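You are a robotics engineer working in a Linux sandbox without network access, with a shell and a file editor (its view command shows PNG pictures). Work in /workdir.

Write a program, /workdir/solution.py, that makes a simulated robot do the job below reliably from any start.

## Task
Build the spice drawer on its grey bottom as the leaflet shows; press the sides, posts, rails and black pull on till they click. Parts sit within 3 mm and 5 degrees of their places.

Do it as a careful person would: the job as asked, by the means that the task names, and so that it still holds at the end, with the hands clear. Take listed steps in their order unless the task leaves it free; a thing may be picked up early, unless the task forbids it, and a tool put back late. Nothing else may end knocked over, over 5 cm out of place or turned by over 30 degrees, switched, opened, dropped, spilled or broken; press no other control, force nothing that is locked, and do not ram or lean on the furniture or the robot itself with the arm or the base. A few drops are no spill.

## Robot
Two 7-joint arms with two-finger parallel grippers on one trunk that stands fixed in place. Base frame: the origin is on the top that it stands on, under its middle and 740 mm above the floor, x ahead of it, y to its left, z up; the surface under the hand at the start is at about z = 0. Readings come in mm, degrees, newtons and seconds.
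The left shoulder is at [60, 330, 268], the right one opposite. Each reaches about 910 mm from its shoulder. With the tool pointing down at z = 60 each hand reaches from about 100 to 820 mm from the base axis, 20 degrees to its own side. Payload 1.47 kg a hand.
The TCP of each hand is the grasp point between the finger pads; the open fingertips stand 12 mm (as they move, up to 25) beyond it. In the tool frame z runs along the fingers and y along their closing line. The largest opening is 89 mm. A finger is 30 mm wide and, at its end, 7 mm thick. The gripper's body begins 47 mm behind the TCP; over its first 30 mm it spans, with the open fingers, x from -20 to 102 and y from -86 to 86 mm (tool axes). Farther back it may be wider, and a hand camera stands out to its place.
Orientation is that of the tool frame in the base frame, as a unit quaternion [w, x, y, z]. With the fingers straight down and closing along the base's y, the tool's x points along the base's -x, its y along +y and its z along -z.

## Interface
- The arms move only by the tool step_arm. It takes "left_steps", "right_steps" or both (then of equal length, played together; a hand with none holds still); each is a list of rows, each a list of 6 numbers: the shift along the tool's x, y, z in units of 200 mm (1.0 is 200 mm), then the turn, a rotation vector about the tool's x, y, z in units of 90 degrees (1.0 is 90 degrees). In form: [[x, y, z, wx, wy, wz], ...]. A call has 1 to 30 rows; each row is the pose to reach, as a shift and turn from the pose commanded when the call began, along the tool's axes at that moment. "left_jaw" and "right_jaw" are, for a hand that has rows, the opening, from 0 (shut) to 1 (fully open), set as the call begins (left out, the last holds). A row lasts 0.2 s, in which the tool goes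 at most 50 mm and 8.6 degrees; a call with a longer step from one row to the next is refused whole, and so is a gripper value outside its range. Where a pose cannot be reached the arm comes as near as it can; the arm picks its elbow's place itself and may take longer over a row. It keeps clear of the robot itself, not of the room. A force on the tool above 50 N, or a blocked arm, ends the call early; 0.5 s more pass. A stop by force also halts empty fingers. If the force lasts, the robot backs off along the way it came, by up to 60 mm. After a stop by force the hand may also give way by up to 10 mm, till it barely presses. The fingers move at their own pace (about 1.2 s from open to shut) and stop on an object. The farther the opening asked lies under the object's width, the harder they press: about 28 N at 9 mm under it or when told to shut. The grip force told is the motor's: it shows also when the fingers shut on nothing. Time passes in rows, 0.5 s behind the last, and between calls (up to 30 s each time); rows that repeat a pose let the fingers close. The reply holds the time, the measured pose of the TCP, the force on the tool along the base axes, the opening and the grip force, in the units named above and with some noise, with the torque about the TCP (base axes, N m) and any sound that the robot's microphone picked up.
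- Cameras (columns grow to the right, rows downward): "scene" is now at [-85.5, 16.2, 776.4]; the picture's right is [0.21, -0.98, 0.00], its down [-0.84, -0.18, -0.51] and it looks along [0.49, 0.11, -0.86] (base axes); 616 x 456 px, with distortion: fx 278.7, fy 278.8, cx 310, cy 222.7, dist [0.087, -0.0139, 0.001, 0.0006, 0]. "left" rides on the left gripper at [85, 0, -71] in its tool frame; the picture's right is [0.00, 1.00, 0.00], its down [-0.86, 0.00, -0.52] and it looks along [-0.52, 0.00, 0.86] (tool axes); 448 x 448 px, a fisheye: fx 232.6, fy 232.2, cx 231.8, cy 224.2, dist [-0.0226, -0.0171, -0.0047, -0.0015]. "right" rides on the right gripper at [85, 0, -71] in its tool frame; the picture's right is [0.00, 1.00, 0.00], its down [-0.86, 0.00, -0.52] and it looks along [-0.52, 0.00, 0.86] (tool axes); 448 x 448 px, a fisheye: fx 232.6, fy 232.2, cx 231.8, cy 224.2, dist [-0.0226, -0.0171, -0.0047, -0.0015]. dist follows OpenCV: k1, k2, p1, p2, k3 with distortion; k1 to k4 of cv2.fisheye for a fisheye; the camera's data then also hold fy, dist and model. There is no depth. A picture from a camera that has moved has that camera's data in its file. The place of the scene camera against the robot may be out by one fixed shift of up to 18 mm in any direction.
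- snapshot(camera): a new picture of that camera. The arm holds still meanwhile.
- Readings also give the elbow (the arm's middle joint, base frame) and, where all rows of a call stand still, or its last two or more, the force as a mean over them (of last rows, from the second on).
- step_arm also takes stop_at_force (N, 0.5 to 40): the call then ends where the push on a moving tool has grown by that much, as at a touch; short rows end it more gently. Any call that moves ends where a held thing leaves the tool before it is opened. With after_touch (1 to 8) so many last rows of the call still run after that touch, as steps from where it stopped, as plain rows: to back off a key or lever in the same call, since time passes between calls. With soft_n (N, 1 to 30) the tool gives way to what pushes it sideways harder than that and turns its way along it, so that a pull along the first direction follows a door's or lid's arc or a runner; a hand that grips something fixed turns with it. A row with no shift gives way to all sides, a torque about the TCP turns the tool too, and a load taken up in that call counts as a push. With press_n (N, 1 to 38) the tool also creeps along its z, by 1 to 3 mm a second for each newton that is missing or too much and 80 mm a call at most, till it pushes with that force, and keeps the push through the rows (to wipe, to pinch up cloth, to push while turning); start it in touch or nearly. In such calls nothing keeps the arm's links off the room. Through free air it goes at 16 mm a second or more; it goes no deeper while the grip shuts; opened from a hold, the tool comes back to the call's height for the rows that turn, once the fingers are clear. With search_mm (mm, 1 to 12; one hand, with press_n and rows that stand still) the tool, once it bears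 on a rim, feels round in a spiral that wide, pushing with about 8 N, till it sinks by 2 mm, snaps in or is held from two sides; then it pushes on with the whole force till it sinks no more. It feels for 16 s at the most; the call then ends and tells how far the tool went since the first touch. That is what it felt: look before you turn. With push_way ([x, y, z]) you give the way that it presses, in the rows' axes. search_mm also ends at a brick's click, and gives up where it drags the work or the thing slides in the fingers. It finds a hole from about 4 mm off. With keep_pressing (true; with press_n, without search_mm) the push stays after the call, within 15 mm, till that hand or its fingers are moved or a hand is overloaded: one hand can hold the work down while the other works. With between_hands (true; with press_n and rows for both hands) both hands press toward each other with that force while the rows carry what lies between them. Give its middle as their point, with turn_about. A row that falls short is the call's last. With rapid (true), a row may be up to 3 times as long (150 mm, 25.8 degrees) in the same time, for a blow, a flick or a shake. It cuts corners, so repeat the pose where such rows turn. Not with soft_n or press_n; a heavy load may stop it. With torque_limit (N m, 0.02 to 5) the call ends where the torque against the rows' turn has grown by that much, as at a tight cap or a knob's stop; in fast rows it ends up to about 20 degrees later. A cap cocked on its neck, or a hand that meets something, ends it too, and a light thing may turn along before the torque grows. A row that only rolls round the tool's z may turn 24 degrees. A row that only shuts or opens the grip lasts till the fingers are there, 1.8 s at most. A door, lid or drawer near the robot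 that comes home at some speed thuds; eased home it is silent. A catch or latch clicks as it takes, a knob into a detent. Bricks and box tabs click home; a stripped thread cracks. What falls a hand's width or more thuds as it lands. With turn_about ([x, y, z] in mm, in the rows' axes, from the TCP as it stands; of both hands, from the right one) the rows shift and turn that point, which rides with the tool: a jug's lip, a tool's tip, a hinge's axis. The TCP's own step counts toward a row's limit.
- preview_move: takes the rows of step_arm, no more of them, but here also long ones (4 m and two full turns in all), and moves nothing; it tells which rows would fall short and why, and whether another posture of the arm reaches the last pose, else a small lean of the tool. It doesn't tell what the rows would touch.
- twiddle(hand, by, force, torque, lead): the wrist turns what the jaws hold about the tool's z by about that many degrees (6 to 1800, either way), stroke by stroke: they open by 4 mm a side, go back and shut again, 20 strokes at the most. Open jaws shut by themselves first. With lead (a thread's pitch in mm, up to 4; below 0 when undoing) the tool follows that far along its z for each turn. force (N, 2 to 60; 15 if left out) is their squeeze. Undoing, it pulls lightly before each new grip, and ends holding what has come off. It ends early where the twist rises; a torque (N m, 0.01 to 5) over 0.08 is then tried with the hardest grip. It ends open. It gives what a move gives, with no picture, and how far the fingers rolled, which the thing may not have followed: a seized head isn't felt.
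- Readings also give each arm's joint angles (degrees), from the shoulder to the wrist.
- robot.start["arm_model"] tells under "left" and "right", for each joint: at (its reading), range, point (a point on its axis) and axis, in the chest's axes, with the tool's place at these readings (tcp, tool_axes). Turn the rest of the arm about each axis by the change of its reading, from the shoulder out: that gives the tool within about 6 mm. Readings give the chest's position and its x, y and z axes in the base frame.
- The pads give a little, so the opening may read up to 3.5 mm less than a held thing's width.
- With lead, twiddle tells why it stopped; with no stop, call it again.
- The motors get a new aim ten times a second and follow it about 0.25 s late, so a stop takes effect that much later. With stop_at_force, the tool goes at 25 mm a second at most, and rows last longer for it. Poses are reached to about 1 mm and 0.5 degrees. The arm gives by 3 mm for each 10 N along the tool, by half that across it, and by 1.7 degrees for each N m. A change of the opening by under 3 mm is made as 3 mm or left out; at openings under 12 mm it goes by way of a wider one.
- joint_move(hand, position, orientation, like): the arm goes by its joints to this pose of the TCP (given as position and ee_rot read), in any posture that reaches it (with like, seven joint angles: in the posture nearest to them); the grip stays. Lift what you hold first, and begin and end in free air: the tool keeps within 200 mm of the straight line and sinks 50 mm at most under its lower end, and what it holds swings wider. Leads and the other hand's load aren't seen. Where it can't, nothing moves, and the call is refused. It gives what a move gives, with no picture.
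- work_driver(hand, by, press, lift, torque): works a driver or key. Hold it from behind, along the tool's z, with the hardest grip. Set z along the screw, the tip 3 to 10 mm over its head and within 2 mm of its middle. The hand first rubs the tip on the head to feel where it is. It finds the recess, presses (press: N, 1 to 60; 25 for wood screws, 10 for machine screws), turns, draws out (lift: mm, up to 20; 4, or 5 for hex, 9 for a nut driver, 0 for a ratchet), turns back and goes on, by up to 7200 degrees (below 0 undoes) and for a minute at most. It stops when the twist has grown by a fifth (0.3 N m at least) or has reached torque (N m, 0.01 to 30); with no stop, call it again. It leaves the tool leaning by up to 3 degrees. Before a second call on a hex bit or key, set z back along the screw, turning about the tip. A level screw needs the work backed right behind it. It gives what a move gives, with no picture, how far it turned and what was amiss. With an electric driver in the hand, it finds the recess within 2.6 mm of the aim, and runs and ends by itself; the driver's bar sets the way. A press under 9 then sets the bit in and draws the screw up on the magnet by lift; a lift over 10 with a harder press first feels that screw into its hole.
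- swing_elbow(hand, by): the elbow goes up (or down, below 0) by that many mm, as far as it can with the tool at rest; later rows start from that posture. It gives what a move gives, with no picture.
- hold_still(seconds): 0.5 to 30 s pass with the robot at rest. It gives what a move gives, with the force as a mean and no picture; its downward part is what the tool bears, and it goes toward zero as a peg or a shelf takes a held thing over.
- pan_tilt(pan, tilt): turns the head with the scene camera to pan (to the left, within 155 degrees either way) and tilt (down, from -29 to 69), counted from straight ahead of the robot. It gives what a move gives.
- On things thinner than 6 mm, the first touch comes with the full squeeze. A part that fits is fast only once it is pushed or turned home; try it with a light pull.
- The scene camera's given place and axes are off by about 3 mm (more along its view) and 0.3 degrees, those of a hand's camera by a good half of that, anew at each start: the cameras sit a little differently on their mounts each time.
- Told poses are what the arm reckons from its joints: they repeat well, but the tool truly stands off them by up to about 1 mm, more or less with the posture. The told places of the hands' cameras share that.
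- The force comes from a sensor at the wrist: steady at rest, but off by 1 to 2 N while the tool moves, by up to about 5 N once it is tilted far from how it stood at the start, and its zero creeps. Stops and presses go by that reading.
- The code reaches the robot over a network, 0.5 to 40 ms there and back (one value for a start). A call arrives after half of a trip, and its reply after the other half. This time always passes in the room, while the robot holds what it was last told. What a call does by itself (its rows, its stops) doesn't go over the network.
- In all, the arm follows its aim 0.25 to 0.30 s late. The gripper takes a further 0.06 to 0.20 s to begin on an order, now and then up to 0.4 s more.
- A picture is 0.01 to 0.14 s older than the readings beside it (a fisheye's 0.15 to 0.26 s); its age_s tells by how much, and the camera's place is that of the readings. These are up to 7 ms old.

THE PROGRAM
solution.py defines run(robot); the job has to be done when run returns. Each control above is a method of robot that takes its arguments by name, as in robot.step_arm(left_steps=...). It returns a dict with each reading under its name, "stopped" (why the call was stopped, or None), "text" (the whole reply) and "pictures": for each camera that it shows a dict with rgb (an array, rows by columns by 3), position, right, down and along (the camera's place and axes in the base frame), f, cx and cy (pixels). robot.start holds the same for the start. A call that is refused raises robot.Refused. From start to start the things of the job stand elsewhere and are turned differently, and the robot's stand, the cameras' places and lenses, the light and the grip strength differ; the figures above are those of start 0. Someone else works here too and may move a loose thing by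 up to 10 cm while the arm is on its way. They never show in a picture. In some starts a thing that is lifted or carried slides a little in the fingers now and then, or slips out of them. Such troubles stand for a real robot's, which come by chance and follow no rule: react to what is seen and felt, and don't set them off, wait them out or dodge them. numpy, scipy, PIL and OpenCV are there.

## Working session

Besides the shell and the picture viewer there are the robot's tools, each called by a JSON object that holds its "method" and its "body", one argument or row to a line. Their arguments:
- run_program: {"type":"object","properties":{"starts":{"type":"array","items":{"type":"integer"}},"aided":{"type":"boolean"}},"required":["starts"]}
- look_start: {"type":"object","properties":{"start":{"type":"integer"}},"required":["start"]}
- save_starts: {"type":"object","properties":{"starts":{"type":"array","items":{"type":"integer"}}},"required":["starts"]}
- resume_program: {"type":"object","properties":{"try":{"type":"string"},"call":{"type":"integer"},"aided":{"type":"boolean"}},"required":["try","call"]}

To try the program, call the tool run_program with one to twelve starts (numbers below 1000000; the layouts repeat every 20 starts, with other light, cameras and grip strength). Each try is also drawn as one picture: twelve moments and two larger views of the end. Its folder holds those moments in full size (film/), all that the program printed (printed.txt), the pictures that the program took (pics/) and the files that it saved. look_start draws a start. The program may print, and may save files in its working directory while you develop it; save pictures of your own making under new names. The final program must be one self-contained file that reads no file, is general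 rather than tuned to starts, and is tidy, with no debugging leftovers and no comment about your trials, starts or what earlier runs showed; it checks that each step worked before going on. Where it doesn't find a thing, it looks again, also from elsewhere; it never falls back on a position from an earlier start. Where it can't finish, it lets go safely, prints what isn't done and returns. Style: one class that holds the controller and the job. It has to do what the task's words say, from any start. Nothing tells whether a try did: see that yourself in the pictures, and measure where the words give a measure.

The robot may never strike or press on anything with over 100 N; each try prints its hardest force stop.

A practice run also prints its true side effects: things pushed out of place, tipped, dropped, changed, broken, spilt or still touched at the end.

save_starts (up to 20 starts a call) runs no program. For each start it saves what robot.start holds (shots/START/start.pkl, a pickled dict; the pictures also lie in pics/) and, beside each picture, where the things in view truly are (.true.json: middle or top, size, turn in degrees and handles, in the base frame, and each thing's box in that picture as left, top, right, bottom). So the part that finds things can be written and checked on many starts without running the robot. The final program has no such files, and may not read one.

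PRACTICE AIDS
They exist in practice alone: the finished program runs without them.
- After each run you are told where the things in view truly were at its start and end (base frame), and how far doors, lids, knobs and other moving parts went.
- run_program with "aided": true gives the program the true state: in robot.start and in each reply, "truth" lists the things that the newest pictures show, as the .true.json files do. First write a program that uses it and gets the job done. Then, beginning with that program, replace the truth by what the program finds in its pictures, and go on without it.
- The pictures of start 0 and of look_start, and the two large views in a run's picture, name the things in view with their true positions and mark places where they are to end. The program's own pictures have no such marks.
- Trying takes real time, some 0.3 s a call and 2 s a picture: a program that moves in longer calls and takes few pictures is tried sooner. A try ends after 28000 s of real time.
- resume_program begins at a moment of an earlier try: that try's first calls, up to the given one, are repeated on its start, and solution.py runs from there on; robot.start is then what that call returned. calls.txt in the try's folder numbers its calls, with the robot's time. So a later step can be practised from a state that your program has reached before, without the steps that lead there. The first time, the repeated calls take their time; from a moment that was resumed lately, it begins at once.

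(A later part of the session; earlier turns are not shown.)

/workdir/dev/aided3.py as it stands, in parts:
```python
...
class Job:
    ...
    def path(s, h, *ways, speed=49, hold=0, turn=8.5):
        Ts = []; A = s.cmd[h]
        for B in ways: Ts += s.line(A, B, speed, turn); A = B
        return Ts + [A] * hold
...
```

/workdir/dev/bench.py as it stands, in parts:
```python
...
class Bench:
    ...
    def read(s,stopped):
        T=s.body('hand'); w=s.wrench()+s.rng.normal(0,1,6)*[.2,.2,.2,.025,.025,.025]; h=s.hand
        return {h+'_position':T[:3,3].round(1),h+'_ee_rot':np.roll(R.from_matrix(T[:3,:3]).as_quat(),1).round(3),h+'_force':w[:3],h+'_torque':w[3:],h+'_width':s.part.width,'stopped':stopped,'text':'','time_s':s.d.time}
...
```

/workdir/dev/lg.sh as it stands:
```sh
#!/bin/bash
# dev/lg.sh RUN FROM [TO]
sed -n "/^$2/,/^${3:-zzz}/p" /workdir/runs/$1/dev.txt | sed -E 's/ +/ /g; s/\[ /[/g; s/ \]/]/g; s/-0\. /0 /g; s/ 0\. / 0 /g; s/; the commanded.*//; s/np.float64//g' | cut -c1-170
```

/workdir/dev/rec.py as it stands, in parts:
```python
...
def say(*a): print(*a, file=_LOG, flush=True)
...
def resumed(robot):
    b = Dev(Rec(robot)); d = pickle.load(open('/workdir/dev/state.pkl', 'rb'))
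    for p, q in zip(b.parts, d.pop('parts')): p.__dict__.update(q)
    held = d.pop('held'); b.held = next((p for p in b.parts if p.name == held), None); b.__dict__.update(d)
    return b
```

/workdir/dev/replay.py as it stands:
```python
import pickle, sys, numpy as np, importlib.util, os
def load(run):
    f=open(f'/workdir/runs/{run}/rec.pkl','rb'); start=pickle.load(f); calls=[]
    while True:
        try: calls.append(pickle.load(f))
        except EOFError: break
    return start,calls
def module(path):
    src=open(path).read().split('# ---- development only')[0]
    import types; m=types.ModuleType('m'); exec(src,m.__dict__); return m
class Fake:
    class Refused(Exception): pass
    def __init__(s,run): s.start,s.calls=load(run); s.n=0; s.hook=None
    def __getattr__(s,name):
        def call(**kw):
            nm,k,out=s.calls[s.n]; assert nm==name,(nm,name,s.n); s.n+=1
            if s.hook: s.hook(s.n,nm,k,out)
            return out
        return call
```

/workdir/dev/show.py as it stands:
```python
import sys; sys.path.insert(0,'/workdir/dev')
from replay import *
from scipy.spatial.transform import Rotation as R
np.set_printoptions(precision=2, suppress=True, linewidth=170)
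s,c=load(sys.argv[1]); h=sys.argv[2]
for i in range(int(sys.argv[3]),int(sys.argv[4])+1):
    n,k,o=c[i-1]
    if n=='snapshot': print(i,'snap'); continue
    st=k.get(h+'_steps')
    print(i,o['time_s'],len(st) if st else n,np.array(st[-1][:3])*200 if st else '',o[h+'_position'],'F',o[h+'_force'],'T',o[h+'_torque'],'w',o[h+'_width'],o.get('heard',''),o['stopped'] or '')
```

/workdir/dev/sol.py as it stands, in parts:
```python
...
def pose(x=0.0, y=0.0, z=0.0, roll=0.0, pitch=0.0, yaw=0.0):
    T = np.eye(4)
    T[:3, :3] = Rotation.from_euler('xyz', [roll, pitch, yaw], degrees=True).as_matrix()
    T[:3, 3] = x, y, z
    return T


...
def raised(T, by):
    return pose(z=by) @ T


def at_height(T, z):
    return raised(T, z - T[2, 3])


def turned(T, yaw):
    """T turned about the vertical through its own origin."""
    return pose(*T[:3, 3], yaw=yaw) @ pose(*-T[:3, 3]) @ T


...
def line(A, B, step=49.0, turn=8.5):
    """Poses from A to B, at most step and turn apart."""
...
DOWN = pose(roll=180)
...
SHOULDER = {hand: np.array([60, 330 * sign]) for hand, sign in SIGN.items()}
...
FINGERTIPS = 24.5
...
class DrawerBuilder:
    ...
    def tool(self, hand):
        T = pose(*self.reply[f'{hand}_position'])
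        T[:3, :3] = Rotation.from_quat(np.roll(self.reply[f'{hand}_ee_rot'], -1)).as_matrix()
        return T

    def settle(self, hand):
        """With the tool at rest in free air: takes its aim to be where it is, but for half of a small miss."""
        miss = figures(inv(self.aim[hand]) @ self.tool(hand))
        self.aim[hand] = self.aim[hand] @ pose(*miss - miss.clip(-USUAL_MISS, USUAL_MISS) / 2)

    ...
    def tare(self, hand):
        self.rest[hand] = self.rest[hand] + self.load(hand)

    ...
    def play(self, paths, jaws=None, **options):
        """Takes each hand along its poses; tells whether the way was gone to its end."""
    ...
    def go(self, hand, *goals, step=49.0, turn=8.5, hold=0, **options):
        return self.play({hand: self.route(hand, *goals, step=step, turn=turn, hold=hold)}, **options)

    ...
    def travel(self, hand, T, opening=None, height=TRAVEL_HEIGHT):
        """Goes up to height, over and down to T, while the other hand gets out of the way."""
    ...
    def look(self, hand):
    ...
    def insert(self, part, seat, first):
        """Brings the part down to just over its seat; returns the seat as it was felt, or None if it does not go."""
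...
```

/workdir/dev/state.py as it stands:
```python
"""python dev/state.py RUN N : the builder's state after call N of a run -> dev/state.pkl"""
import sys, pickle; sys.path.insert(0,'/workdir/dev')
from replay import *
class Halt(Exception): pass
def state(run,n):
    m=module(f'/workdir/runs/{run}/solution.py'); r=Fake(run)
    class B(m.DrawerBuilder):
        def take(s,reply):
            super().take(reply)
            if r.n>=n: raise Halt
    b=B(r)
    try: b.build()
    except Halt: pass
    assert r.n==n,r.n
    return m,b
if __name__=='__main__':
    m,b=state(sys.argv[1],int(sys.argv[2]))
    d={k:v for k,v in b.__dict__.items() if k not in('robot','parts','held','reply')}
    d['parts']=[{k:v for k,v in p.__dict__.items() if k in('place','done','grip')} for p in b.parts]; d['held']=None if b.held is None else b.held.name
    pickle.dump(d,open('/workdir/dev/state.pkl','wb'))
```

```bash
cd /workdir; cat > dev/t8.py <<'E'
import sys; sys.path.insert(0,'/workdir/dev')
from replay import *
np.set_printoptions(precision=1, suppress=True, linewidth=170)
for r in (24,28,32,33,40):
    s,c=load(f'018_start{r}')
    for i,(n,k,o) in enumerate(c):
        if n!='step_arm' or i<3: continue
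        for h in ('left','right'):
            st=k.get(h+'_steps')
            if not st or c[i-1][0]!='step_arm': continue
            p=c[i-1][2]
            if p[h+'_force'][2]>12 and st[-1][2]<0 and o[h+'_width']<2 and abs(o[h+'_position'][2]-111)<3:
                q=c[i+1][2]; z=np.array(q[h+'_force'])
                print(r,h[0],i+1,'from',np.array(p[h+'_force'])-z,'to',np.array(o[h+'_force'])-z,len(st),'|',o.get('heard',''),'|',q.get('heard',''), (np.array(q[h+'_position'])-o[h+'_position'])[:2])
E
python dev/t8.py; grep -l "slow" runs/*/dev.txt; cat runs/015_start22/dev.txt | cut -c1-100 | head -50
```

```text
24 l 147 from [-0.9  0.6 19.3] to [-0.2 -1.2  4.5] 2 |  | pop [-1.  -0.3]
24 r 158 from [-2.2 -1.1 29.8] to [0.1 0.9 3.9] 4 |  |  [0.2 0.1]
24 l 167 from [-0.9  0.6 17.5] to [ 1.1 -0.4  4.4] 2 | pop |  [0.1 0.5]
24 r 181 from [-3.5 -3.6 46. ] to [0.7 0.8 5. ] 6 |  |  [-0.3 -0.4]
24 l 191 from [-1.6  0.  25.1] to [ 0.  -1.   4.2] 3 |  |  [-1.   0.7]
24 l 272 from [-5.3  0.8 28.3] to [ 0.  -1.1  4.3] 3 |  |  [0.  1.2]
24 r 309 from [-0.8 -1.7 18.3] to [-0.2  0.4  4.4] 3 |  |  [-0.9  0.3]
24 r 346 from [-1.1 -1.4 19.1] to [-0.3 -1.2  5.1] 2 |  |  [-0.5  0.7]
24 r 384 from [-3.3 -2.2 27.4] to [-0.7  0.7  3.9] 3 |  |  [-0.5 -0.5]
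24 r 463 from [-1.8 -0.9 17.8] to [0.3 1.3 4.2] 2 |  |  [-1.1 -0.7]
24 l 558 from [-2.2  1.  26.7] to [-0.1  1.4  5.2] 3 |  |  [-0.6 -0.6]
28 r 100 from [-2.4 -1.4 19.7] to [-0.7  0.8  4.3] 2 | pop |  [ 0.4 -0.3]
28 l 112 from [-4.2  1.5 31.7] to [ 0.9 -0.9  4.1] 4 |  |  [-0.2  0. ]
32 r 106 from [-2.5 -1.9 23.9] to [0.4 1.4 3.4] 4 |  |  [ 0.1 -0.8]
32 r 242 from [ 0.8 -3.2 19.7] to [1.  0.7 3.7] 3 |  |  [ 0.1 -0.5]
33 r 100 from [-3.  -1.2 30.3] to [-0.1  0.8  4.6] 4 |  |  [0.1 0.1]
33 l 109 from [-4.1  0.3 18.2] to [-2.4  1.   6.1] 2 |  |  [0.7 0.4]
33 l 146 from [-1.4  0.9 31.2] to [0.4 0.6 4.8] 4 |  |  [ 0.1 -0.6]
33 r 156 from [-3.5 -2.  26.4] to [-0.6  0.6  4.5] 3 | pop |  [-0.2 -0.3]
33 l 169 from [-4.   0.2 47.1] to [-0.1 -1.5  4.5] 6 |  |  [-0.5  0.1]
33 r 179 from [-2.1 -0.9 27.5] to [0.1 0.9 4.2] 3 | pop |  [-1.   0.1]
33 l 192 from [-2.8  1.3 47.3] to [0.5 0.7 5.4] 6 |  |  [-0.3  0.1]
33 r 201 from [-2.7 -2.6 20. ] to [-1.1  0.2  6.9] 2 |  | pop [-0.8  0.5]
40 r 108 from [-0.7 -2.9 25.9] to [0.  0.5 3.9] 3 |  |  [-0.2 -0.8]
40 l 145 from [-4.1 -0.2 32.4] to [ 1.1 -1.6  4.3] 4 |  |  [ 0.6 -0.4]
40 r 154 from [ 0.1  0.9 16.5] to [1.1 1.8 3.2] 2 |  |  [-0.9 -1.5]
40 r 270 from [-3.6 -3.6 33.4] to [0.  0.  4.6] 4 |  |  [ 0.  -0.8]
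40 l 279 from [ 0.3 -1.  15.1] to [ 1.1 -1.   4.2] 2 |  |  [-1.2  1.2]
40 r 328 from [-2.8 -3.1 31.4] to [ 1.1 -0.5  4.5] 4 |  |  [-0.4 -0.1]
40 l 338 from [-3.8 -1.6 27.1] to [-1.1 -1.1  7.3] 3 |  |  [-0.1  0.7]
40 r 417 from [-3.8 -1.3 26.7] to [-0.3  1.6  4.7] 3 |  |  [-0.4 -1.3]
40 r 468 from [-1.3 -3.3 20.5] to [0.6 0.4 4.6] 2 |  |  [-0.7  0. ]
40 l 533 from [-2.  -0.2 18.4] to [ 0.7 -0.7  4.9] 2 |  |  [-1.1 -0.1]
40 l 577 from [-1.3 -1.5 25.8] to [-0.4  0.8  5.6] 3 |  |  [-0.6 -0.2]
runs/015_start22/dev.txt
wait pos [ 0.1 -0.1  9.4] F [0. 0. 0.] joints 1
-- 1.5 slow
press pos [-0.4  0.1 -0.7] F [-1.2  0.4  2.7] joints 1
half pos [-0.4  0.1 -0.6] F [-0.4  0.2  0.6] joints 1
up pos [-0.3  0.1  6. ] F [-0.2  0.1 -0.2] joints 1
-- 2.5 slow
press pos [-0.4  0.1 -0.8] F [-3.   0.6  5.6] joints 1
half pos [-0.5  0.1 -0.7] F [-0.2 -0.2  0. ] joints 1
up pos [-0.2  0.3  5.6] F [-0.2 -0.1 -0.1] joints 1
-- 4 slow
press pos [-1.2 -0.1 -0.6] F [-3.2 -1.6  7.6] joints 1
half pos [-0.7  0.  -0.7] F [-0.3 -0.   0.5] joints 1
up pos [0.1 0.2 5.3] F [-0.2 -0.   0. ] joints 1
-- 4 fast
press pos [-0.6  0.  -0.7] F [-3.4 -1.7  7.8] joints 1
up pos [-0.7  0.1  9. ] F [-0.4 -0.1 -0.1] joints 1
-- 4 rapid
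press pos [-0.9  0.1 -0.8] F [-3.3 -1.6  7.8] joints 1
up pos [-0.5  0.1 44.4] F [-0.1 -0.2 -0.3] joints 1
-- 7 slow
      heard snap 159.1
press pos [-1.2 -0.1 -0.8] F [-4.6 -0.2 14.3] joints 2
half pos [-0.1  0.2 -0.8] F [-0.6 -0.2  0.6] joints 2
up pos [-0.2  0.4  5.5] F [-0.1 -0.  -0.1] joints 2
-- 7 fast
press pos [-1.1 -0.2 -0.7] F [-4.5 -0.3 14.2] joints 2
up pos [-0.6  0.6  9.2] F [-0.3 -0.   0. ] joints 2
-- 7 rapid
press pos [-0.7  0.1 -0.7] F [-4.5 -0.6 14.3] joints 2
up pos [-0.9  0.3 43.8] F [-0.   0.2 -0.2] joints 2
-- 4 slow
press pos [-0.7 -0.1 -0.8] F [-3.9  1.   7.9] joints 2
half pos [-0.1  0.2 -0.5] F [-0.2 -0.4  0.7] joints 2
up pos [-0.4  0.3  5.6] F [-0.  -0.2  0. ] joints 2
-- 4 fast
press pos [-0.6  0.  -0.8] F [-1.6  2.4  7.2] joints 2
up pos [-0.6 -0.3  9.8] F [-0.1 -0.  -0.3] joints 2
-- 4 rapid
press pos [-0.7  0.1 -0.6] F [-4.1  1.   8.3] joints 2
up pos [-0.8  0.4 44.8] F [-0.1  0.1 -0.3] joints 2
-- 2.5 fast
press pos [-0.7  0.4 -0.8] F [-2.8  0.6  5.6] joints 2
up pos [-0.4  0.1 10. ] F [ 0.1 -0.2  0.1] joints 2
```

```bash
cd /workdir; python dev/show.py 018_start33 left 128 138 | cut -c1-150; python dev/show.py 018_start33 right 148 158 | cut -c1-150
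```

```text
128 165.9 1 [-0.76 -0.    1.1 ] [182.8, 19.6, 170.7] F [0.2, 0.5, -4.0] T [-0.04, -0.01, -0.01] w 18.1 pop 
129 168.6 11 [-0.11  0.   50.2 ] [183.3, 19.6, 120.2] F [0.1, 2.7, -4.1] T [0.11, 0.02, 0.04] w 18.1  
130 169.3 1 [ 0. -0.  1.] [183.4, 19.8, 119.0] F [0.0, 1.8, -3.5] T [0.02, -0.01, 0.04] w 18.1  
131 170.3 2 [ 0.21 -0.08  2.61] [183.2, 19.6, 117.0] F [2.5, 1.0, -2.5] T [0.06, 0.01, 0.09] w 18.1  
132 171.0 1 [ 0.75 -0.07  1.46] [183.1, 19.3, 116.3] F [0.8, -0.6, -2.0] T [0.2, -0.06, 0.04] w 18.1  
133 171.8 1 [-0.05  0.06  1.2 ] [183.0, 19.7, 116.1] F [0.2, -1.8, 2.1] T [0.19, -0.04, -0.03] w 18.1  
134 172.5 1 [-0.26 -0.05 -0.6 ] [183.0, 19.7, 116.1] F [0.2, -1.4, 1.0] T [0.21, -0.05, -0.04] w 18.1  
135 174.5 1 [-0.  0. -0.] [183.1, 19.8, 115.8] F [0.1, 0.2, 0.2] T [-0.03, 0.0, 0.01] w 31.5  
136 175.2 1 [ -0.   0. -40.] [182.7, 19.2, 154.7] F [0.1, 0.2, 0.3] T [-0.04, 0.0, 0.0] w 31.5  
137 178.7 15 [123.44 140.36  27.57] [322.6, 143.2, 126.5] F [-0.1, 0.4, 0.1] T [-0.06, -0.03, 0.01] w 31.5  
138 180.1 1 [0. 0. 0.] [322.6, 143.2, 126.4] F [-0.2, 0.1, 0.2] T [-0.01, -0.04, 0.01] w 0.0  
148 192.4 step_arm  [340.4, -420.5, 279.6] F [0.2, 0.2, -0.2] T [-0.03, 0.03, -0.01] w 26.0  
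149 195.1 11 [ -16.05 -315.5   153.29] [324.3, -104.4, 126.7] F [0.0, 0.2, -0.1] T [-0.03, 0.0, -0.01] w 26.0  
150 196.5 1 [0. 0. 0.] [324.2, -104.4, 126.6] F [0.1, 0.2, -0.1] T [-0.04, 0.02, 0.0] w 0.0  
151 197.8 4 [-1.53 -0.24 11.73] [322.9, -104.9, 114.8] F [-0.2, -0.1, -0.2] T [0.02, -0.03, -0.01] w 0.0  
152 198.9 3 [-0.35 -0.25  5.52] [322.7, -103.8, 110.6] F [-0.2, -0.3, 3.4] T [0.0, -0.01, 0.0] w 0.0  
153 200.1 3 [-1.36  1.17  3.68] [322.7, -103.9, 110.5] F [-1.1, 0.9, 10.2] T [0.0, 0.12, -0.02] w 0.0  
154 201.2 3 [-1.07  0.76  3.68] [322.8, -103.9, 110.5] F [-1.8, -1.3, 17.3] T [-0.05, 0.22, -0.01] w 0.0 snap 
155 202.3 3 [-1.17  0.97  3.68] [322.8, -103.9, 110.5] F [-3.4, -1.9, 26.1] T [-0.08, 0.39, -0.02] w 0.0  
156 203.5 3 [  2.93  -2.47 -10.19] [322.7, -103.9, 110.6] F [-0.5, 0.7, 4.2] T [0.02, 0.02, -0.02] w 0.0 pop 
157 204.2 1 [  0.83  -0.58 -12.47] [322.5, -104.2, 121.3] F [0.1, 0.1, -0.3] T [-0.01, 0.01, -0.01] w 0.0  
158 207.3 9 [  17.19  315.81 -159.03] [340.1, -418.9, 281.0] F [-0.2, -0.1, -0.1] T [0.03, -0.03, 0.0] w 0.0  
```

```bash
cd /workdir; python dev/state.py 018_start33 148; cat > dev/x2.py <<'E'
def run(robot):
    b = resumed(robot); h = 'right'; side = b.parts[1]; t0 = b.joints
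    def rep(tag, T): say('  ', tag, 'pos', (b.tool(h)[:3, 3] - T[:3, 3]).round(1), 'F', b.load(h)[:3].round(1), 'w', b.reply[h + '_width'], 'J', b.joints)
    def press(x, limit, release, yaw=0, y=0):
        say('--', x, limit, release, yaw, y)
        T = turned(side.place @ pose(x, y, z=FINGERTIPS) @ DOWN, yaw)
        b.go(h, raised(T, 25), raised(T, 4), hold=3, turn=23, jaws={h: 0}); b.settle(h); b.tare(h)
        inward = SHOULDER[h] - T[:2, 3]; inward *= 0.19 / norm(inward)
        at = lambda f: pose(*inward * f, -0.5 - f / 1.9) @ T
        b.go(h, T, at(limit), step=2, hold=1); rep('press', T)
        if release == 'open':
            b.go(h, hold=7, jaws={h: 89}); rep('open', T)
        elif release == 'openup':
            b.play({h: [at(limit)] * 2 + line(at(limit), at(0), limit / 1.9 / 3.5)}, jaws={h: 89}); rep('openup', T)
        elif release == 'slide':
            b.go(h, pose(15) @ at(limit), pose(45) @ at(0), step=8); rep('slide', T)
        elif release == 'slow':
            for f in (16, 12, 9, 6, 4, 2, 0): b.go(h, at(f), step=1); rep('slow %d' % f, T)
        elif release == 'fast':
            b.go(h, at(-20)); rep('fast', T)
        else:
            b.go(h, at(4), step=4); rep('base', T)
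        b.go(h, raised(b.aim[h], 25), hold=2); say('   => J', b.joints)
    def knock(way):
        say('-- knock', way)
        T = side.place @ pose(0, 14 * way, z=FINGERTIPS - 5) @ DOWN
        b.go(h, raised(b.aim[h], 5), pose(0, 3 * way, 25) @ T, hold=3, turn=23, jaws={h: 0}); b.go(h, pose(0, 3 * way) @ T, pose(0, 1.5 * way) @ T, hold=2); b.settle(h); b.tare(h); j = b.joints
        for d in np.arange(1.2, -2.5, -0.25):
            b.go(h, pose(0, d * way) @ T)
            if abs(b.load(h)[1]) > 0.4 or b.joints < j: rep('push %.1f' % d, T)
            if b.joints < j or abs(b.load(h)[1]) > 5: break
        b.go(h, pose(0, 3 * way) @ T, pose(0, 3 * way, 25) @ T)
    b.travel(h, raised(side.place @ DOWN, 50), 0, height=150)
    for n, args in enumerate([(0, 22, 'open', 90), (0, 22, 'base'), (0, 22, 'slow'), (0, 22, 'openup', 90), (0, 22, 'fast'), (0, 22, 'open', 90), (-15, 22, 'base'), (0, 22, 'slide'), (0, 22, 'openup', 90), (0, 22, 'base'), (0, 22, 'open', 90)]):
        press(*args)
        if b.joints > t0: knock(1 if n % 3 < 2 else -1)
E
cat dev/sol.py dev/rec.py dev/x2.py > solution.py
```

```text
left side: in
right side: in
back: in
```

{"method": "resume_program", "body": {
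  "try": "018_start33",
  "call": 148,
  "aided": true
}}

```text
start 33: the program crashed; ended at 205 s after 6 calls; force stops 0; side effects: none; picture: runs/019_start33/film.png
truly, at the start (base frame, mm): drawer back middle [305.0, -332.0, 43.0], turned 0.0 degrees; oak drawer front middle [305.0, 449.0, 71.0], turned 180.0 degrees; oak divider middle [305.0, 252.0, 38.0], turned 0.0 degrees; oak divider middle [305.0, 292.0, 38.0], turned 0.0 degrees; oak divider middle [305.0, 332.0, 38.0], turned 0.0 degrees; walnut divider middle [305.0, -212.0, 38.0], turned 0.0 degrees; walnut divider middle [305.0, -252.0, 38.0], turned 0.0 degrees; walnut divider middle [305.0, -292.0, 38.0], turned 0.0 degrees; left drawer side middle [305.0, 210.0, 50.0], turned -90.0 degrees; right drawer side middle [305.0, -170.0, 50.0], turned -90.0 degrees; rail post middle [395.0, 385.0, 39.0], turned -90.0 degrees; rail post middle [440.0, 385.0, 39.0], turned -90.0 degrees; rail post middle [355.0, -385.0, 39.0], turned -90.0 degrees; rail post middle [410.0, -385.0, 39.0], turned -90.0 degrees; gallery rail middle [255.0, 383.0, 34.0], turned -90.0 degrees; gallery rail middle [255.0, -432.0, 34.0], turned -90.0 degrees
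truly, at the end (base frame, mm): drawer back middle [441.0, 20.0, 59.0], turned -90.0 degrees; oak drawer front middle [192.0, 20.0, 74.0], turned -90.0 degrees; oak divider middle [305.0, 252.0, 38.0], turned 0.0 degrees; oak divider middle [305.0, 292.0, 38.0], turned 0.0 degrees; oak divider middle [305.0, 332.0, 38.0], turned 0.0 degrees; walnut divider middle [305.0, -212.0, 38.0], turned 0.0 degrees; walnut divider middle [305.0, -252.0, 38.0], turned 0.0 degrees; walnut divider middle [305.0, -292.0, 38.0], turned 0.0 degrees; left drawer side middle [323.0, 144.0, 54.0], turned -90.0 degrees; right drawer side middle [323.0, -104.0, 54.0], turned -90.0 degrees; rail post middle [395.0, 385.0, 39.0], turned -90.0 degrees; rail post middle [440.0, 385.0, 39.0], turned -90.0 degrees; rail post middle [355.0, -385.0, 39.0], turned -90.0 degrees; rail post middle [410.0, -385.0, 39.0], turned -90.0 degrees; gallery rail middle [255.0, 383.0, 34.0], turned -90.0 degrees; gallery rail middle [255.0, -432.0, 34.0], turned -90.0 degrees
Traceback (most recent call last):
  File "solution.py", line 892, in run
    press(*args)
    ~~~~~^^^^^^^
  File "solution.py", line 864, in press
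    b.go(h, raised(T, 25), raised(T, 4), hold=3, turn=23, jaws={h: 0}); b.settle(h); b.tare(h)
    ~~~~^^^^^^^^^^^^^^^^^^^^^^^^^^^^^^^^^^^^^^^^^^^^^^^^^^^^^^^^^^^^^^
  File "solution.py", line 809, in go
    ok = super().go(hand, *a, **k)
  File "solution.py", line 337, in go
    return self.play({hand: self.route(hand, *goals, step=step, turn=turn, hold=hold)}, **options)
           ~~~~~~~~~^^^^^^^^^^^^^^^^^^^^^^^^^^^^^^^^^^^^^^^^^^^^^^^^^^^^^^^^^^^^^^^^^^^^^^^^^^^^^^
  File "solution.py", line 326, in play
    self.take(self.robot.step_arm(**call, **options))
              ~~~~~~~~~~~~~~~~~~~^^^^^^^^^^^^^^^^^^^
  File "solution.py", line 792, in call
    out = getattr(s.r, name)(**kw); s.n += 1
Refused: row 1 steps farther than a row can; nothing moved
```

```bash
cd /workdir; cat runs/019_start33/dev.txt; sed -i 's/, turn=23, jaws/, jaws/g' dev/x2.py; cat dev/sol.py dev/rec.py dev/x2.py > solution.py
```

```text
-- 0 22 open 90 0
     #2 press [-0.4  0.4  4.3] [ 0.2 -0.1 -0.1]
      heard snap 200.6
     #3 press [ 0.4  0.3 -0.3] [-5.9 -1.3 25.5]
   press pos [ 0.4  0.3 -0.3] F [-5.9 -1.3 25.5] w 0.0 J 2
      heard pop 204.3
     #4 press [0.7 0.1 0.1] [-0.1  0.2  0.3]
   open pos [0.7 0.1 0.1] F [-0.1  0.2  0.3] w 88.8 J 1
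     #5 press [-2.9 -2.8 12. ] [-0.4  0.   0.1]
   => J 1
-- 0 22 base 0 0
```

{"method": "resume_program", "body": {
  "try": "018_start33",
  "call": 148,
  "aided": true
}}

```text
start 33: the program ran to its end; ended at 417 s after 184 calls; force stops 1, the hardest at 51 N; side effects: none; picture: runs/020_start33/film.png
truly, at the start (base frame, mm): drawer back middle [305.0, -332.0, 43.0], turned 0.0 degrees; oak drawer front middle [305.0, 449.0, 71.0], turned 180.0 degrees; oak divider middle [305.0, 252.0, 38.0], turned 0.0 degrees; oak divider middle [305.0, 292.0, 38.0], turned 0.0 degrees; oak divider middle [305.0, 332.0, 38.0], turned 0.0 degrees; walnut divider middle [305.0, -212.0, 38.0], turned 0.0 degrees; walnut divider middle [305.0, -252.0, 38.0], turned 0.0 degrees; walnut divider middle [305.0, -292.0, 38.0], turned 0.0 degrees; left drawer side middle [305.0, 210.0, 50.0], turned -90.0 degrees; right drawer side middle [305.0, -170.0, 50.0], turned -90.0 degrees; rail post middle [395.0, 385.0, 39.0], turned -90.0 degrees; rail post middle [440.0, 385.0, 39.0], turned -90.0 degrees; rail post middle [355.0, -385.0, 39.0], turned -90.0 degrees; rail post middle [410.0, -385.0, 39.0], turned -90.0 degrees; gallery rail middle [255.0, 383.0, 34.0], turned -90.0 degrees; gallery rail middle [255.0, -432.0, 34.0], turned -90.0 degrees
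truly, at the end (base frame, mm): drawer back middle [441.0, 20.0, 59.0], turned -90.0 degrees; oak drawer front middle [193.0, 20.0, 74.0], turned -90.0 degrees; oak divider middle [305.0, 252.0, 38.0], turned 0.0 degrees; oak divider middle [305.0, 292.0, 38.0], turned 0.0 degrees; oak divider middle [305.0, 332.0, 38.0], turned 0.0 degrees; walnut divider middle [305.0, -212.0, 38.0], turned 0.0 degrees; walnut divider middle [305.0, -252.0, 38.0], turned 0.0 degrees; walnut divider middle [305.0, -292.0, 38.0], turned 0.0 degrees; left drawer side middle [323.0, 144.0, 54.0], turned -90.0 degrees; right drawer side middle [324.0, -104.0, 54.0], turned -90.0 degrees; rail post middle [395.0, 385.0, 39.0], turned -90.0 degrees; rail post middle [440.0, 385.0, 39.0], turned -90.0 degrees; rail post middle [355.0, -385.0, 39.0], turned -90.0 degrees; rail post middle [410.0, -385.0, 39.0], turned -90.0 degrees; gallery rail middle [255.0, 383.0, 34.0], turned -90.0 degrees; gallery rail middle [255.0, -432.0, 34.0], turned -90.0 degrees
```

```bash
cd /workdir; dev/lg.sh 020_start33 "--" | grep -v "#" | sed 's/pos //; s/ w 0.0//' | tr '\n' ';' | sed 's/;--/\n--/g' | cut -c1-600
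```

```text
-- 0 22 open 90 0; heard snap 202.0; press [0.4 -0.6 -0.4] F [-5.3 -4. 26.3] J 2; heard pop 206.0; open [0.3 -0.6 -0.2] F [0.4 -0.1 0.3] w 88.8 J 1; => J 1
-- 0 22 base 0 0; heard snap 213.4; press [0.4 0.1 -0.4] F [-5.9 -2.6 27.5] J 2; base [0.4 0.1 -0.3] F [-1.1 0 7.1] J 2; heard pop 215.6; => J 1
-- 0 22 slow 0 0; heard snap 219.9; press [0.4 -0.3 -0.5] F [-5.9 -4.8 27.8] J 2; slow 16 [0.4 -0.3 -0.5] F [-5.4 -2.5 21.1] J 2; slow 12 [0.4 -0.3 -0.5] F [-3.1 -3. 16.4] J 2; slow 9 [0.4 -0.3 -0.4] F [-3.5 -1.5 12.1] J 2; slow 6 [0.4 -0.3 -0.4] F [-2.4 -0.7 9.4] J 2; slow 4 [0.4 -0.2 -0.4] F [0 -1.5 4.9] J 2; slow 2 [0.4 -0.2 -0.4] F [-1.5 -0.9 3.2] J 2; heard pop 227.1; slow 0 [0.5 -0.2 -0.4] F [0.1 -0.3 0.4] J 1; => J 1
-- 0 22 openup 90 0; heard snap 234.5; press [0.4 -0.3 -0.4] F [-5.5 -1.6 25.7] J 2; openup [0.9 -0.7 -0.3] F [0.3 0 -0.] w 88.8 J 2; => J 2
-- knock 1; heard pop 253.8; push -1.8 [-0.3 -1.7 0.4] F [-0.3 0.7 0.4] J 1
-- 0 22 fast 0 0; heard snap 259.0; press [0.4 0.5 -0.2] F [-4.1 -1.2 24.1] J 2; fast [3.2 2.5 9.7] F [-0.1 -0.2 -0.4] J 2; => J 2
-- knock 1; push -1.3 [0.2 -0.6 0.2] F [0.2 1.2 -0.1] J 2; push -1.6 [0.2 -0.6 0.2] F [0.1 1.4 0.1] J 2; push -1.8 [0.2 -0.7 0.2] F [0.1 1.5 0.1] J 2; push -2.0 [0.2 -0.7 0.2] F [0.2 1.6 0.1] J 2; push -2.3 [0.2 -0.7 0.2] F [0.2 1.5 0.1] J 2
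-- 0 22 open 90 0; press [0.3 0.5 -0.3] F [-4.6 -3.5 23.6] J 2; open [0.5 0.3 0.] F [-0.1 -0.1 0.2] w 88.8 J 2; => J 2
-- knock -1; push 0.2 [0.1 0.3 -0.1] F [-0.1 -0.8 0.] J 2; push -0.1 [0.1 0.3 -0.1] F [-0.1 -1. -0.1] J 2; push -0.3 [0.1 0.3 -0.1] F [-0.2 -1.1 -0.2] J 2; push -0.6 [0.1 0.3 -0.1] F [-0.2 -1.2 -0.2] J 2; push -0.8 [0.1 0.3 -0.1] F [-0.2 -1.2 -0.2] J 2; heard pop 299.4; push -1.1 [0. 1. -0.2] F [0. -2.1 0.6] J 1
-- -15 22 base 0 0; heard snap 304.6; press [0.3 -0.2 -0.4] F [-5.5 -2.5 27.2] J 2; base [0.3 -0.2 -0.2] F [0.1 -1.9 5.1] J 2; => J 2
-- knock 1; push -1.8 [0. -0.8 0.4] F [-0.3 1.9 -0.5] J 2; push -2.0 [0. -0.9 0.4] F [-0.3 2.4 -0.3] J 2; push -2.3 [0. -0.9 0.4] F [-0.4 2.5 -0.1] J 2
-- 0 22 slide 0 0; press [0.5 0.4 -0.1] F [-5.5 -1.9 26.9] J 2; STOP stopped in row 3 (right hand): the force on the tool passed its limit at 51 N (the readings are from after the stop); slide [1.4 0.9 -0.5] F [0.1 -0.1 1.5] J 2; => J 2
-- knock 1; heard pop 341.3; push -2.0 [-0.4 -1.4 0.3] F [-0.1 0.7 0.3] J 1
-- 0 22 openup 90 0; heard snap 348.3; press [-0.1 0.8 -0.5] F [-5.3 -1.4 25.2] J 2; openup [-0.2 0.4 0.] F [-0.2 0.1 0.1] w 88.4 J 2; => J 2
-- knock -1; push -1.3 [-0.3 0.5 -0.2] F [0.2 -2.2 0.2] J 2; push -1.6 [-0.3 0.6 -0.2] F [0.3 -2.5 0.4] J 2; heard pop 367.6; push -1.8 [-0.2 1.1 0.1] F [0.2 -1.4 0.4] J 1
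-- 0 22 base 0 0; heard snap 372.8; press [-0.2 -0.9 -0.4] F [-5.3 -2.4 26.8] J 2; base [-0.2 -0.9 -0.3] F [-2. -2.1 6.4] J 2; => J 2
-- knock 1; push -1.1 [0.1 -0.9 0.3] F [0 1.1 0.1] J 2; push -1.3 [0.1 -1. 0.3] F [-0.1 1.4 0.3] J 2; push -1.6 [0.1 -1. 0.3] F [0 1.5 0.3] J 2; push -1.8 [0.1 -1. 0.3] F [0 1.4 0.4] J 2; heard pop 388.2; push -2.0 [0. -1.8 0.2] F [0 0.6 0.1] J 1
-- 0 22 open 90 0; heard snap 395.4; press [0.2 1. -0.4] F [-5.1 -1.5 25.3] J 2; open [-0.3 0.7 -0.9] F [0.1 -0.2 0.3] w 88.8 J 2; => J 2
-- knock 1; push -2.0 [0.2 -1. 0.1] F [-0.1 2.1 -0.4] J 2; heard pop 416.1; push -2.3 [0.2 -1. 0.1] F [-0.3 2.7 -0.3] J 1;
```

```bash
cd /workdir; cat > dev/x2.py <<'E'
def run(robot):
    b = resumed(robot); h = 'right'; side = b.parts[1]; t0 = b.joints
    def rep(tag, T): say('  ', tag, (b.tool(h)[:3, 3] - T[:3, 3]).round(1), 'F', b.load(h)[:3].round(1))
    def press(x=0, limit=18, release='base', yaw=0, bias=(0, 0), rock=(), part=side):
        say('--', x, limit, release, yaw, bias, rock)
        T = turned(part.place @ pose(x, 0, z=FINGERTIPS) @ DOWN, yaw)
        b.go(h, at_height(b.aim[h], max(b.aim[h][2, 3], T[2, 3] + 25)), raised(T, 25), raised(T, 4), hold=3, jaws={h: 0}); b.settle(h); b.tare(h)
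        inward = SHOULDER[h] - T[:2, 3]; inward *= 0.19 / norm(inward)
        at = lambda f: pose(*(inward + np.array(bias) / 6.7) * f, -0.5 - f / 1.9) @ T
        b.go(h, T, at(limit), step=2, hold=1); rep('press', T)
        for r in rock: b.go(h, pose(*r) @ at(limit), hold=1); rep('rock', T)
        if rock: b.go(h, at(limit))
        if release == 'openup': b.play({h: [at(limit)] * 2 + line(at(limit), at(0), limit / 1.9 / 3.5)}, jaws={h: 89})
        elif release == 'fast': b.go(h, at(-20))
        else: b.go(h, at(4), step=4); rep('base', T)
        b.go(h, raised(b.aim[h], 25), hold=4); say('   => J', b.joints)
    def knock(way):
        say('-- knock', way)
        T = side.place @ pose(0, 14 * way, z=FINGERTIPS - 5) @ DOWN
        b.go(h, raised(b.aim[h], 5), pose(0, 3 * way, 25) @ T, hold=3, jaws={h: 0}); b.go(h, pose(0, 3 * way) @ T, pose(0, 1.5 * way) @ T, hold=2); b.settle(h); b.tare(h)
        for d in (0, -1, -2): b.go(h, pose(0, d * way) @ T); rep('push', T)
        b.go(h, pose(0, 3 * way) @ T, pose(0, 3 * way, 25) @ T)
    b.travel(h, raised(side.place @ DOWN, 50), 0, height=150)
    for act in PLAN:
        eval(act)
        if b.joints > t0: break
    for i in range(2): press()
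PLAN = ["press(bias=(0, -0.15))", "press(bias=(-0.35, 0))", "press(x=60)", "press(x=-85)", "press(limit=38)", "press(rock=[(0, 1.2), (0, -1.0)])", "press(rock=[(-2.5, 0), (1.5, 0)])", "press(release='fast')", "knock(1)", "press()", "press(release='openup', yaw=90)"]
E
cat dev/sol.py dev/rec.py dev/x2.py > solution.py; cat > dev/ex.sh <<'E'
d=$(ls -d /workdir/runs/* | tail -1); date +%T; /workdir/dev/lg.sh $(basename $d) "--" | grep -v "#" | sed 's/ heard//' | tr '\n' ';' | sed 's/;--/\n--/g' | cut -c1-${1:-500}; echo
E
chmod +x dev/ex.sh
```

```text
(no output)
```

{"method": "resume_program", "body": {
  "try": "018_start33",
  "call": 148,
  "aided": true
}}

```text
start 33: the program ran to its end; ended at 223 s after 17 calls; force stops 0; side effects: none; picture: runs/021_start33/film.png
truly, at the start (base frame, mm): drawer back middle [305.0, -332.0, 43.0], turned 0.0 degrees; oak drawer front middle [305.0, 449.0, 71.0], turned 180.0 degrees; oak divider middle [305.0, 252.0, 38.0], turned 0.0 degrees; oak divider middle [305.0, 292.0, 38.0], turned 0.0 degrees; oak divider middle [305.0, 332.0, 38.0], turned 0.0 degrees; walnut divider middle [305.0, -212.0, 38.0], turned 0.0 degrees; walnut divider middle [305.0, -252.0, 38.0], turned 0.0 degrees; walnut divider middle [305.0, -292.0, 38.0], turned 0.0 degrees; left drawer side middle [305.0, 210.0, 50.0], turned -90.0 degrees; right drawer side middle [305.0, -170.0, 50.0], turned -90.0 degrees; rail post middle [395.0, 385.0, 39.0], turned -90.0 degrees; rail post middle [440.0, 385.0, 39.0], turned -90.0 degrees; rail post middle [355.0, -385.0, 39.0], turned -90.0 degrees; rail post middle [410.0, -385.0, 39.0], turned -90.0 degrees; gallery rail middle [255.0, 383.0, 34.0], turned -90.0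 degrees; gallery rail middle [255.0, -432.0, 34.0], turned -90.0 degrees
truly, at the end (base frame, mm): drawer back middle [441.0, 20.0, 59.0], turned -90.0 degrees; oak drawer front middle [192.0, 20.0, 74.0], turned -90.0 degrees; oak divider middle [305.0, 252.0, 38.0], turned 0.0 degrees; oak divider middle [305.0, 292.0, 38.0], turned 0.0 degrees; oak divider middle [305.0, 332.0, 38.0], turned 0.0 degrees; walnut divider middle [305.0, -212.0, 38.0], turned 0.0 degrees; walnut divider middle [305.0, -252.0, 38.0], turned 0.0 degrees; walnut divider middle [305.0, -292.0, 38.0], turned 0.0 degrees; left drawer side middle [323.0, 144.0, 54.0], turned -90.0 degrees; right drawer side middle [323.0, -104.0, 54.0], turned -90.0 degrees; rail post middle [395.0, 385.0, 39.0], turned -90.0 degrees; rail post middle [440.0, 385.0, 39.0], turned -90.0 degrees; rail post middle [355.0, -385.0, 39.0], turned -90.0 degrees; rail post middle [410.0, -385.0, 39.0], turned -90.0 degrees; gallery rail middle [255.0, 383.0, 34.0], turned -90.0 degrees; gallery rail middle [255.0, -432.0, 34.0], turned -90.0 degrees
```

```bash
/workdir/dev/ex.sh
```

```text
22:56:34
-- 0 18 base 0 (0, -0.15) (); snap 200.0; press [0.4 0.1 -0.3] F [-6.8 -0.4 23.1]; base [0.5 0.1 -0.2] F [-1.4 0.5 6.7]; pop 202.5; => J 1
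-- 0 18 base 0 (-0.35, 0) (); snap 206.8; press [0.2 -0.5 -0.2] F [-1. -2.9 21.4]; base [0.3 -0.4 -0.2] F [-0.8 -2.3 7.6]; => J 2
-- 0 18 base 0 (0, 0) (); press [0.5 -0.2 -0.4] F [-3.2 -2.7 22.7]; base [0.5 -0.1 -0.3] F [-1. 0.2 6.9]; => J 2
-- 0 18 base 0 (0, 0) (); press [0.2 0.1 -0.2] F [-3.6 -2.8 22.4]; base [0.2 0.2 -0.1] F [-1. 0 6.7]; => J 2;
```

```bash
cd /workdir; sed -i 's/^PLAN = .*/PLAN = ["press(bias=(0.05, 0.2))", "press(bias=(0.05, 0.25))", "press(bias=(-0.3, -0.2))", "press(bias=(-0.3, -0.15))", "press(x=60)", "press(x=-85)", "press(limit=38)", "press(rock=[(0, 1.2), (0, -1.0)])"]/; s/for i in range(2): press()/pass/' dev/x2.py; cat dev/sol.py dev/rec.py dev/x2.py > solution.py
```

```text
(no output)
```

{"method": "resume_program", "body": {
  "try": "018_start33",
  "call": 148,
  "aided": true
}}

```text
start 33: the program ran to its end; ended at 216 s after 13 calls; force stops 0; side effects: none; picture: runs/022_start33/film.png
truly, at the start (base frame, mm): drawer back middle [305.0, -332.0, 43.0], turned 0.0 degrees; oak drawer front middle [305.0, 449.0, 71.0], turned 180.0 degrees; oak divider middle [305.0, 252.0, 38.0], turned 0.0 degrees; oak divider middle [305.0, 292.0, 38.0], turned 0.0 degrees; oak divider middle [305.0, 332.0, 38.0], turned 0.0 degrees; walnut divider middle [305.0, -212.0, 38.0], turned 0.0 degrees; walnut divider middle [305.0, -252.0, 38.0], turned 0.0 degrees; walnut divider middle [305.0, -292.0, 38.0], turned 0.0 degrees; left drawer side middle [305.0, 210.0, 50.0], turned -90.0 degrees; right drawer side middle [305.0, -170.0, 50.0], turned -90.0 degrees; rail post middle [395.0, 385.0, 39.0], turned -90.0 degrees; rail post middle [440.0, 385.0, 39.0], turned -90.0 degrees; rail post middle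 [355.0, -385.0, 39.0], turned -90.0 degrees; rail post middle [410.0, -385.0, 39.0], turned -90.0 degrees; gallery rail middle [255.0, 383.0, 34.0], turned -90.0 degrees; gallery rail middle [255.0, -432.0, 34.0], turned -90.0 degrees
truly, at the end (base frame, mm): drawer back middle [441.0, 20.0, 59.0], turned -90.0 degrees; oak drawer front middle [192.0, 20.0, 74.0], turned -90.0 degrees; oak divider middle [305.0, 252.0, 38.0], turned 0.0 degrees; oak divider middle [305.0, 292.0, 38.0], turned 0.0 degrees; oak divider middle [305.0, 332.0, 38.0], turned 0.0 degrees; walnut divider middle [305.0, -212.0, 38.0], turned 0.0 degrees; walnut divider middle [305.0, -252.0, 38.0], turned 0.0 degrees; walnut divider middle [305.0, -292.0, 38.0], turned 0.0 degrees; left drawer side middle [323.0, 144.0, 54.0], turned -90.0 degrees; right drawer side middle [323.0, -104.0, 54.0], turned -90.0 degrees; rail post middle [395.0, 385.0, 39.0], turned -90.0 degrees; rail post middle [440.0, 385.0, 39.0], turned -90.0 degrees; rail post middle [355.0, -385.0, 39.0], turned -90.0 degrees; rail post middle [410.0, -385.0, 39.0], turned -90.0 degrees; gallery rail middle [255.0, 383.0, 34.0], turned -90.0 degrees; gallery rail middle [255.0, -432.0, 34.0], turned -90.0 degrees
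```

```bash
/workdir/dev/ex.sh
```

```text
22:58:10
-- 0 18 base 0 (0.05, 0.2) (); snap 200.0; press [0.5 0.2 -0.3] F [-6.2 -2.6 23.8]; base [0.5 0.3 -0.2] F [-2.7 1.3 5.4]; pop 202.5; => J 1
-- 0 18 base 0 (0.05, 0.25) (); snap 206.7; press [0.5 -0.1 -0.4] F [-3.6 -5.1 23.9]; base [0.5 -0.1 -0.3] F [-1.3 -2.1 8.2]; pop 209.2; => J 1
-- 0 18 base 0 (-0.3, -0.2) (); snap 213.3; press [0.6 -0.1 -0.3] F [-3.2 -0.5 21.8]; base [0.6 0 -0.2] F [0.2 0.7 4.4]; => J 2;
```

```bash
cd /workdir; python - <<'E'
s=open('dev/x2.py').read()
s=s.replace("bias=(0, 0), rock","bias=(-0.25, -0.08), rock")
s=s[:s.index("    for act in PLAN")]+'''    press()
    for x in (30, 60, 85, -85, 118, -112):
        press(x=x, limit=12, yaw=90 * (abs(x) > 100))
        if b.joints == t0: press()
    for x in (85, -85, 118, -112, 45):
        if b.joints > t0: knock(1)
        press(x=x, limit=25, yaw=90 * (abs(x) > 100))
'''
s=s.replace("for d in (0, -1, -2):","for d in (-1, -2.6):")
open('dev/x2.py','w').write(s)
E
cat dev/sol.py dev/rec.py dev/x2.py > solution.py; dev/lg.sh 018_start24 "post 1" "post 2" | grep -E "press|heard"
```

```text
 #400 press [0.5 0.1 -1.] [0.4 -0.3 1.3]
 #401 press [0.5 -0.7 -3.3] [2.4 0.8 1.1]
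 #402 press [0.5 -0.3 -6.2] [3.2 0 1.5]
 #404 press [0.3 0.1 0.5] [-0.4 -1.1 4.3]
 heard snap 494.3
 #405 press [0.1 0.1 -0.5] [0.1 1.7 9.6]
 #406 press [0.1 0.1 -0.5] [-2.9 -1.7 17.4]
```

{"method": "resume_program", "body": {
  "try": "018_start33",
  "call": 148,
  "aided": true
}}

```text
start 33: the program ran to its end; ended at 318 s after 74 calls; force stops 1, the hardest at 54 N; side effects: none; picture: runs/023_start33/film.png
truly, at the start (base frame, mm): drawer back middle [305.0, -332.0, 43.0], turned 0.0 degrees; oak drawer front middle [305.0, 449.0, 71.0], turned 180.0 degrees; oak divider middle [305.0, 252.0, 38.0], turned 0.0 degrees; oak divider middle [305.0, 292.0, 38.0], turned 0.0 degrees; oak divider middle [305.0, 332.0, 38.0], turned 0.0 degrees; walnut divider middle [305.0, -212.0, 38.0], turned 0.0 degrees; walnut divider middle [305.0, -252.0, 38.0], turned 0.0 degrees; walnut divider middle [305.0, -292.0, 38.0], turned 0.0 degrees; left drawer side middle [305.0, 210.0, 50.0], turned -90.0 degrees; right drawer side middle [305.0, -170.0, 50.0], turned -90.0 degrees; rail post middle [395.0, 385.0, 39.0], turned -90.0 degrees; rail post middle [440.0, 385.0, 39.0], turned -90.0 degrees; rail post middle [355.0, -385.0, 39.0], turned -90.0 degrees; rail post middle [410.0, -385.0, 39.0], turned -90.0 degrees; gallery rail middle [255.0, 383.0, 34.0], turned -90.0 degrees; gallery rail middle [255.0, -432.0, 34.0], turned -90.0 degrees
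truly, at the end (base frame, mm): drawer back middle [441.0, 20.0, 59.0], turned -90.0 degrees; oak drawer front middle [192.0, 20.0, 74.0], turned -90.0 degrees; oak divider middle [305.0, 252.0, 38.0], turned 0.0 degrees; oak divider middle [305.0, 292.0, 38.0], turned 0.0 degrees; oak divider middle [305.0, 332.0, 38.0], turned 0.0 degrees; walnut divider middle [305.0, -212.0, 38.0], turned 0.0 degrees; walnut divider middle [305.0, -252.0, 38.0], turned 0.0 degrees; walnut divider middle [305.0, -292.0, 38.0], turned 0.0 degrees; left drawer side middle [323.0, 144.0, 54.0], turned -90.0 degrees; right drawer side middle [323.0, -104.0, 54.0], turned -90.0 degrees; rail post middle [395.0, 385.0, 39.0], turned -90.0 degrees; rail post middle [440.0, 385.0, 39.0], turned -90.0 degrees; rail post middle [355.0, -385.0, 39.0], turned -90.0 degrees; rail post middle [410.0, -385.0, 39.0], turned -90.0 degrees; gallery rail middle [255.0, 383.0, 34.0], turned -90.0 degrees; gallery rail middle [255.0, -432.0, 34.0], turned -90.0 degrees
```

```bash
/workdir/dev/ex.sh | sed 's/ base 0 (-0.25, -0.08) ()//; s/ base 90 (-0.25, -0.08) ()/ yaw/'
```

```text
23:04:31
-- 0 18; snap 200.0; press [0.4 0.1 -0.3] F [-4. -0.1 21.8]; pop 201.1; base [0.4 0.2 -0.2] F [-0.2 1. 3.8]; => J 1
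-- 30 12; snap 206.5; press [0.1 -0.2 -0.3] F [-2.5 -2.6 16.7]; base [0.1 -0.2 -0.2] F [-0.8 0.1 7.4]; => J 2
-- 60 12; press [0. 0.2 -0.3] F [-3.3 -0.4 16.]; base [-0.1 0.3 -0.2] F [-1.2 0.2 7.2]; => J 2
-- 85 12; press [-0.1 -0.5 -0.2] F [-2.1 -1.7 14.]; base [-0.1 -0.5 -0.2] F [-1.1 -0.1 7.4]; => J 2
-- -85 12; press [-0.3 0.1 -0.1] F [-0.6 -1.7 16.]; base [-0.3 0.1 -0.1] F [-1.8 0.6 5.2]; => J 2
-- 118 12 yaw; press [0. -0.4 -0.6] F [-1.5 -0.9 11.6]; base [0.1 -0.3 -0.6] F [-0.1 -1.1 4.3]; => J 2
-- -112 12 yaw; press [0.4 0.9 -0.2] F [1. -1.8 12.7]; base [0.4 0.9 -0.1] F [1.4 -0.1 4.1]; => J 2
-- knock 1; push [-0.6 -0.7 0.1] F [-0.1 0.5 -0.1]; pop 250.2; push [-0.4 -3. -0.1] F [0.4 0.8 0.]
-- 85 25; snap 255.9; STOP stopped in row 11 (right hand): the force on the tool passed its limit at 54 N (the readings are from after the stop); press [0.2 -0.2 -0.1] F [-1.6 -1. 4.6]; base [0.2 -0.2 -0.2] F [-5.7 -4.6 13.8]; => J 2
-- knock 1; push [0. -0.9 -0.5] F [-0.2 0.6 0.1]; pop 262.7; push [0. -2.8 -0.4] F [0. 0.4 0.1]
-- -85 25; snap 268.3; press [0.6 0 -0.1] F [-0.3 -2.7 29.2]; base [0.7 0.1 0.] F [-0.1 -0.5 7.1]; => J 2
-- knock 1; push [0.3 -0.6 -0.1] F [-0.2 0 0.]; pop 275.7; push [-0.2 -2.9 -0.1] F [0.4 0.5 0.]
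-- 118 25 yaw; snap 283.3; press [0.3 0.1 -0.3] F [-2.5 -0.9 25.1]; base [0.5 0.1 -0.2] F [-0.4 1. 4.2]; => J 2
-- knock 1; push [0.2 -0.6 0.1] F [-0.1 1. -0.2]; pop 292.5; push [0.1 -2.8 -0.1] F [0.1 0.6 0.1]
-- -112 25 yaw; snap 300.0; press [-0.1 1.1 -0.5] F [-2.8 -2.4 28.]; base [0. 1.1 -0.3] F [-0.4 1.2 6.1]; => J 2
-- knock 1; push [0.2 -0.7 0.6] F [-0.2 0.5 -0.1]; pop 309.0; push [0.4 -2.7 0.5] F [0.2 0.8 -0.1]
-- 45 25; snap 314.8; press [0.1 1.6 -0.4] F [-3.6 -0.3 30.3]; base [0. 1.5 -0.2] F [0.2 2.8 4.4]; => J 2;
```

```bash
cd /workdir; python dev/state.py 018_start28 115 >/dev/null; python dev/show.py 018_start28 right 84 94 | cut -c1-140; python - <<'E'
s=open('dev/x2.py').read()
s=s.replace("bias=(-0.25, -0.08), rock","bias=(0, 0), rock")
s=s[:s.index("    b.travel(h, raised(side")]+'''    for i in range(4): press()
    b.travel(h, raised(side.place @ DOWN, 90), 60); b.look(h)
'''
open('dev/x2.py','w').write(s)
E
cat dev/sol.py dev/rec.py dev/x2.py > solution.py
```

```text
84 109.1 1 [ 0.34 -0.09  3.49] [440.7, 168.6, 131.0] F [0.6, -0.1, -0.2] T [0.15, 0.0, -0.11] w 12.0 pop 
85 109.8 1 [ 0.5  -0.4   0.12] [440.8, 169.3, 130.5] F [-0.4, 0.7, -0.9] T [-0.05, -0.07, -0.01] w 12.0  
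86 110.6 1 [-0.28  0.    0.55] [440.7, 169.1, 129.8] F [0.1, 0.8, -0.8] T [-0.04, -0.02, -0.04] w 12.0  
87 111.3 1 [-0.31 -0.03  0.55] [440.7, 169.0, 129.3] F [-0.1, 0.9, -0.6] T [-0.03, -0.05, -0.04] w 12.0  
88 114.1 11 [-0.82  0.   50.2 ] [440.6, 169.5, 79.4] F [0.0, 0.1, -0.6] T [0.02, -0.05, -0.04] w 12.0  
89 114.8 1 [-0.01  0.    1.  ] [440.9, 169.3, 78.3] F [-0.2, 0.0, -1.1] T [0.02, -0.04, -0.02] w 12.0  
90 115.7 2 [0.17 0.14 2.61] [440.9, 169.4, 76.7] F [-0.5, -0.3, 0.9] T [0.17, -0.05, 0.0] w 12.0  
91 116.5 1 [0.62 0.44 1.55] [440.6, 169.5, 76.7] F [0.1, -0.4, 2.9] T [0.18, 0.03, -0.03] w 12.0  
92 118.0 1 [0. 0. 0.] [440.6, 169.4, 76.6] F [-0.3, 0.1, 0.3] T [-0.02, -0.04, -0.02] w 26.4  
93 118.8 1 [  0.24   0.   -40.  ] [439.3, 168.5, 113.5] F [-0.6, 0.0, -0.9] T [0.01, -0.07, -0.02] w 26.4  
94 122.5 16 [123.24 117.42 -12.59] [322.7, 45.6, 127.0] F [-0.1, -0.2, 0.1] T [0.02, -0.03, -0.01] w 26.4  
```

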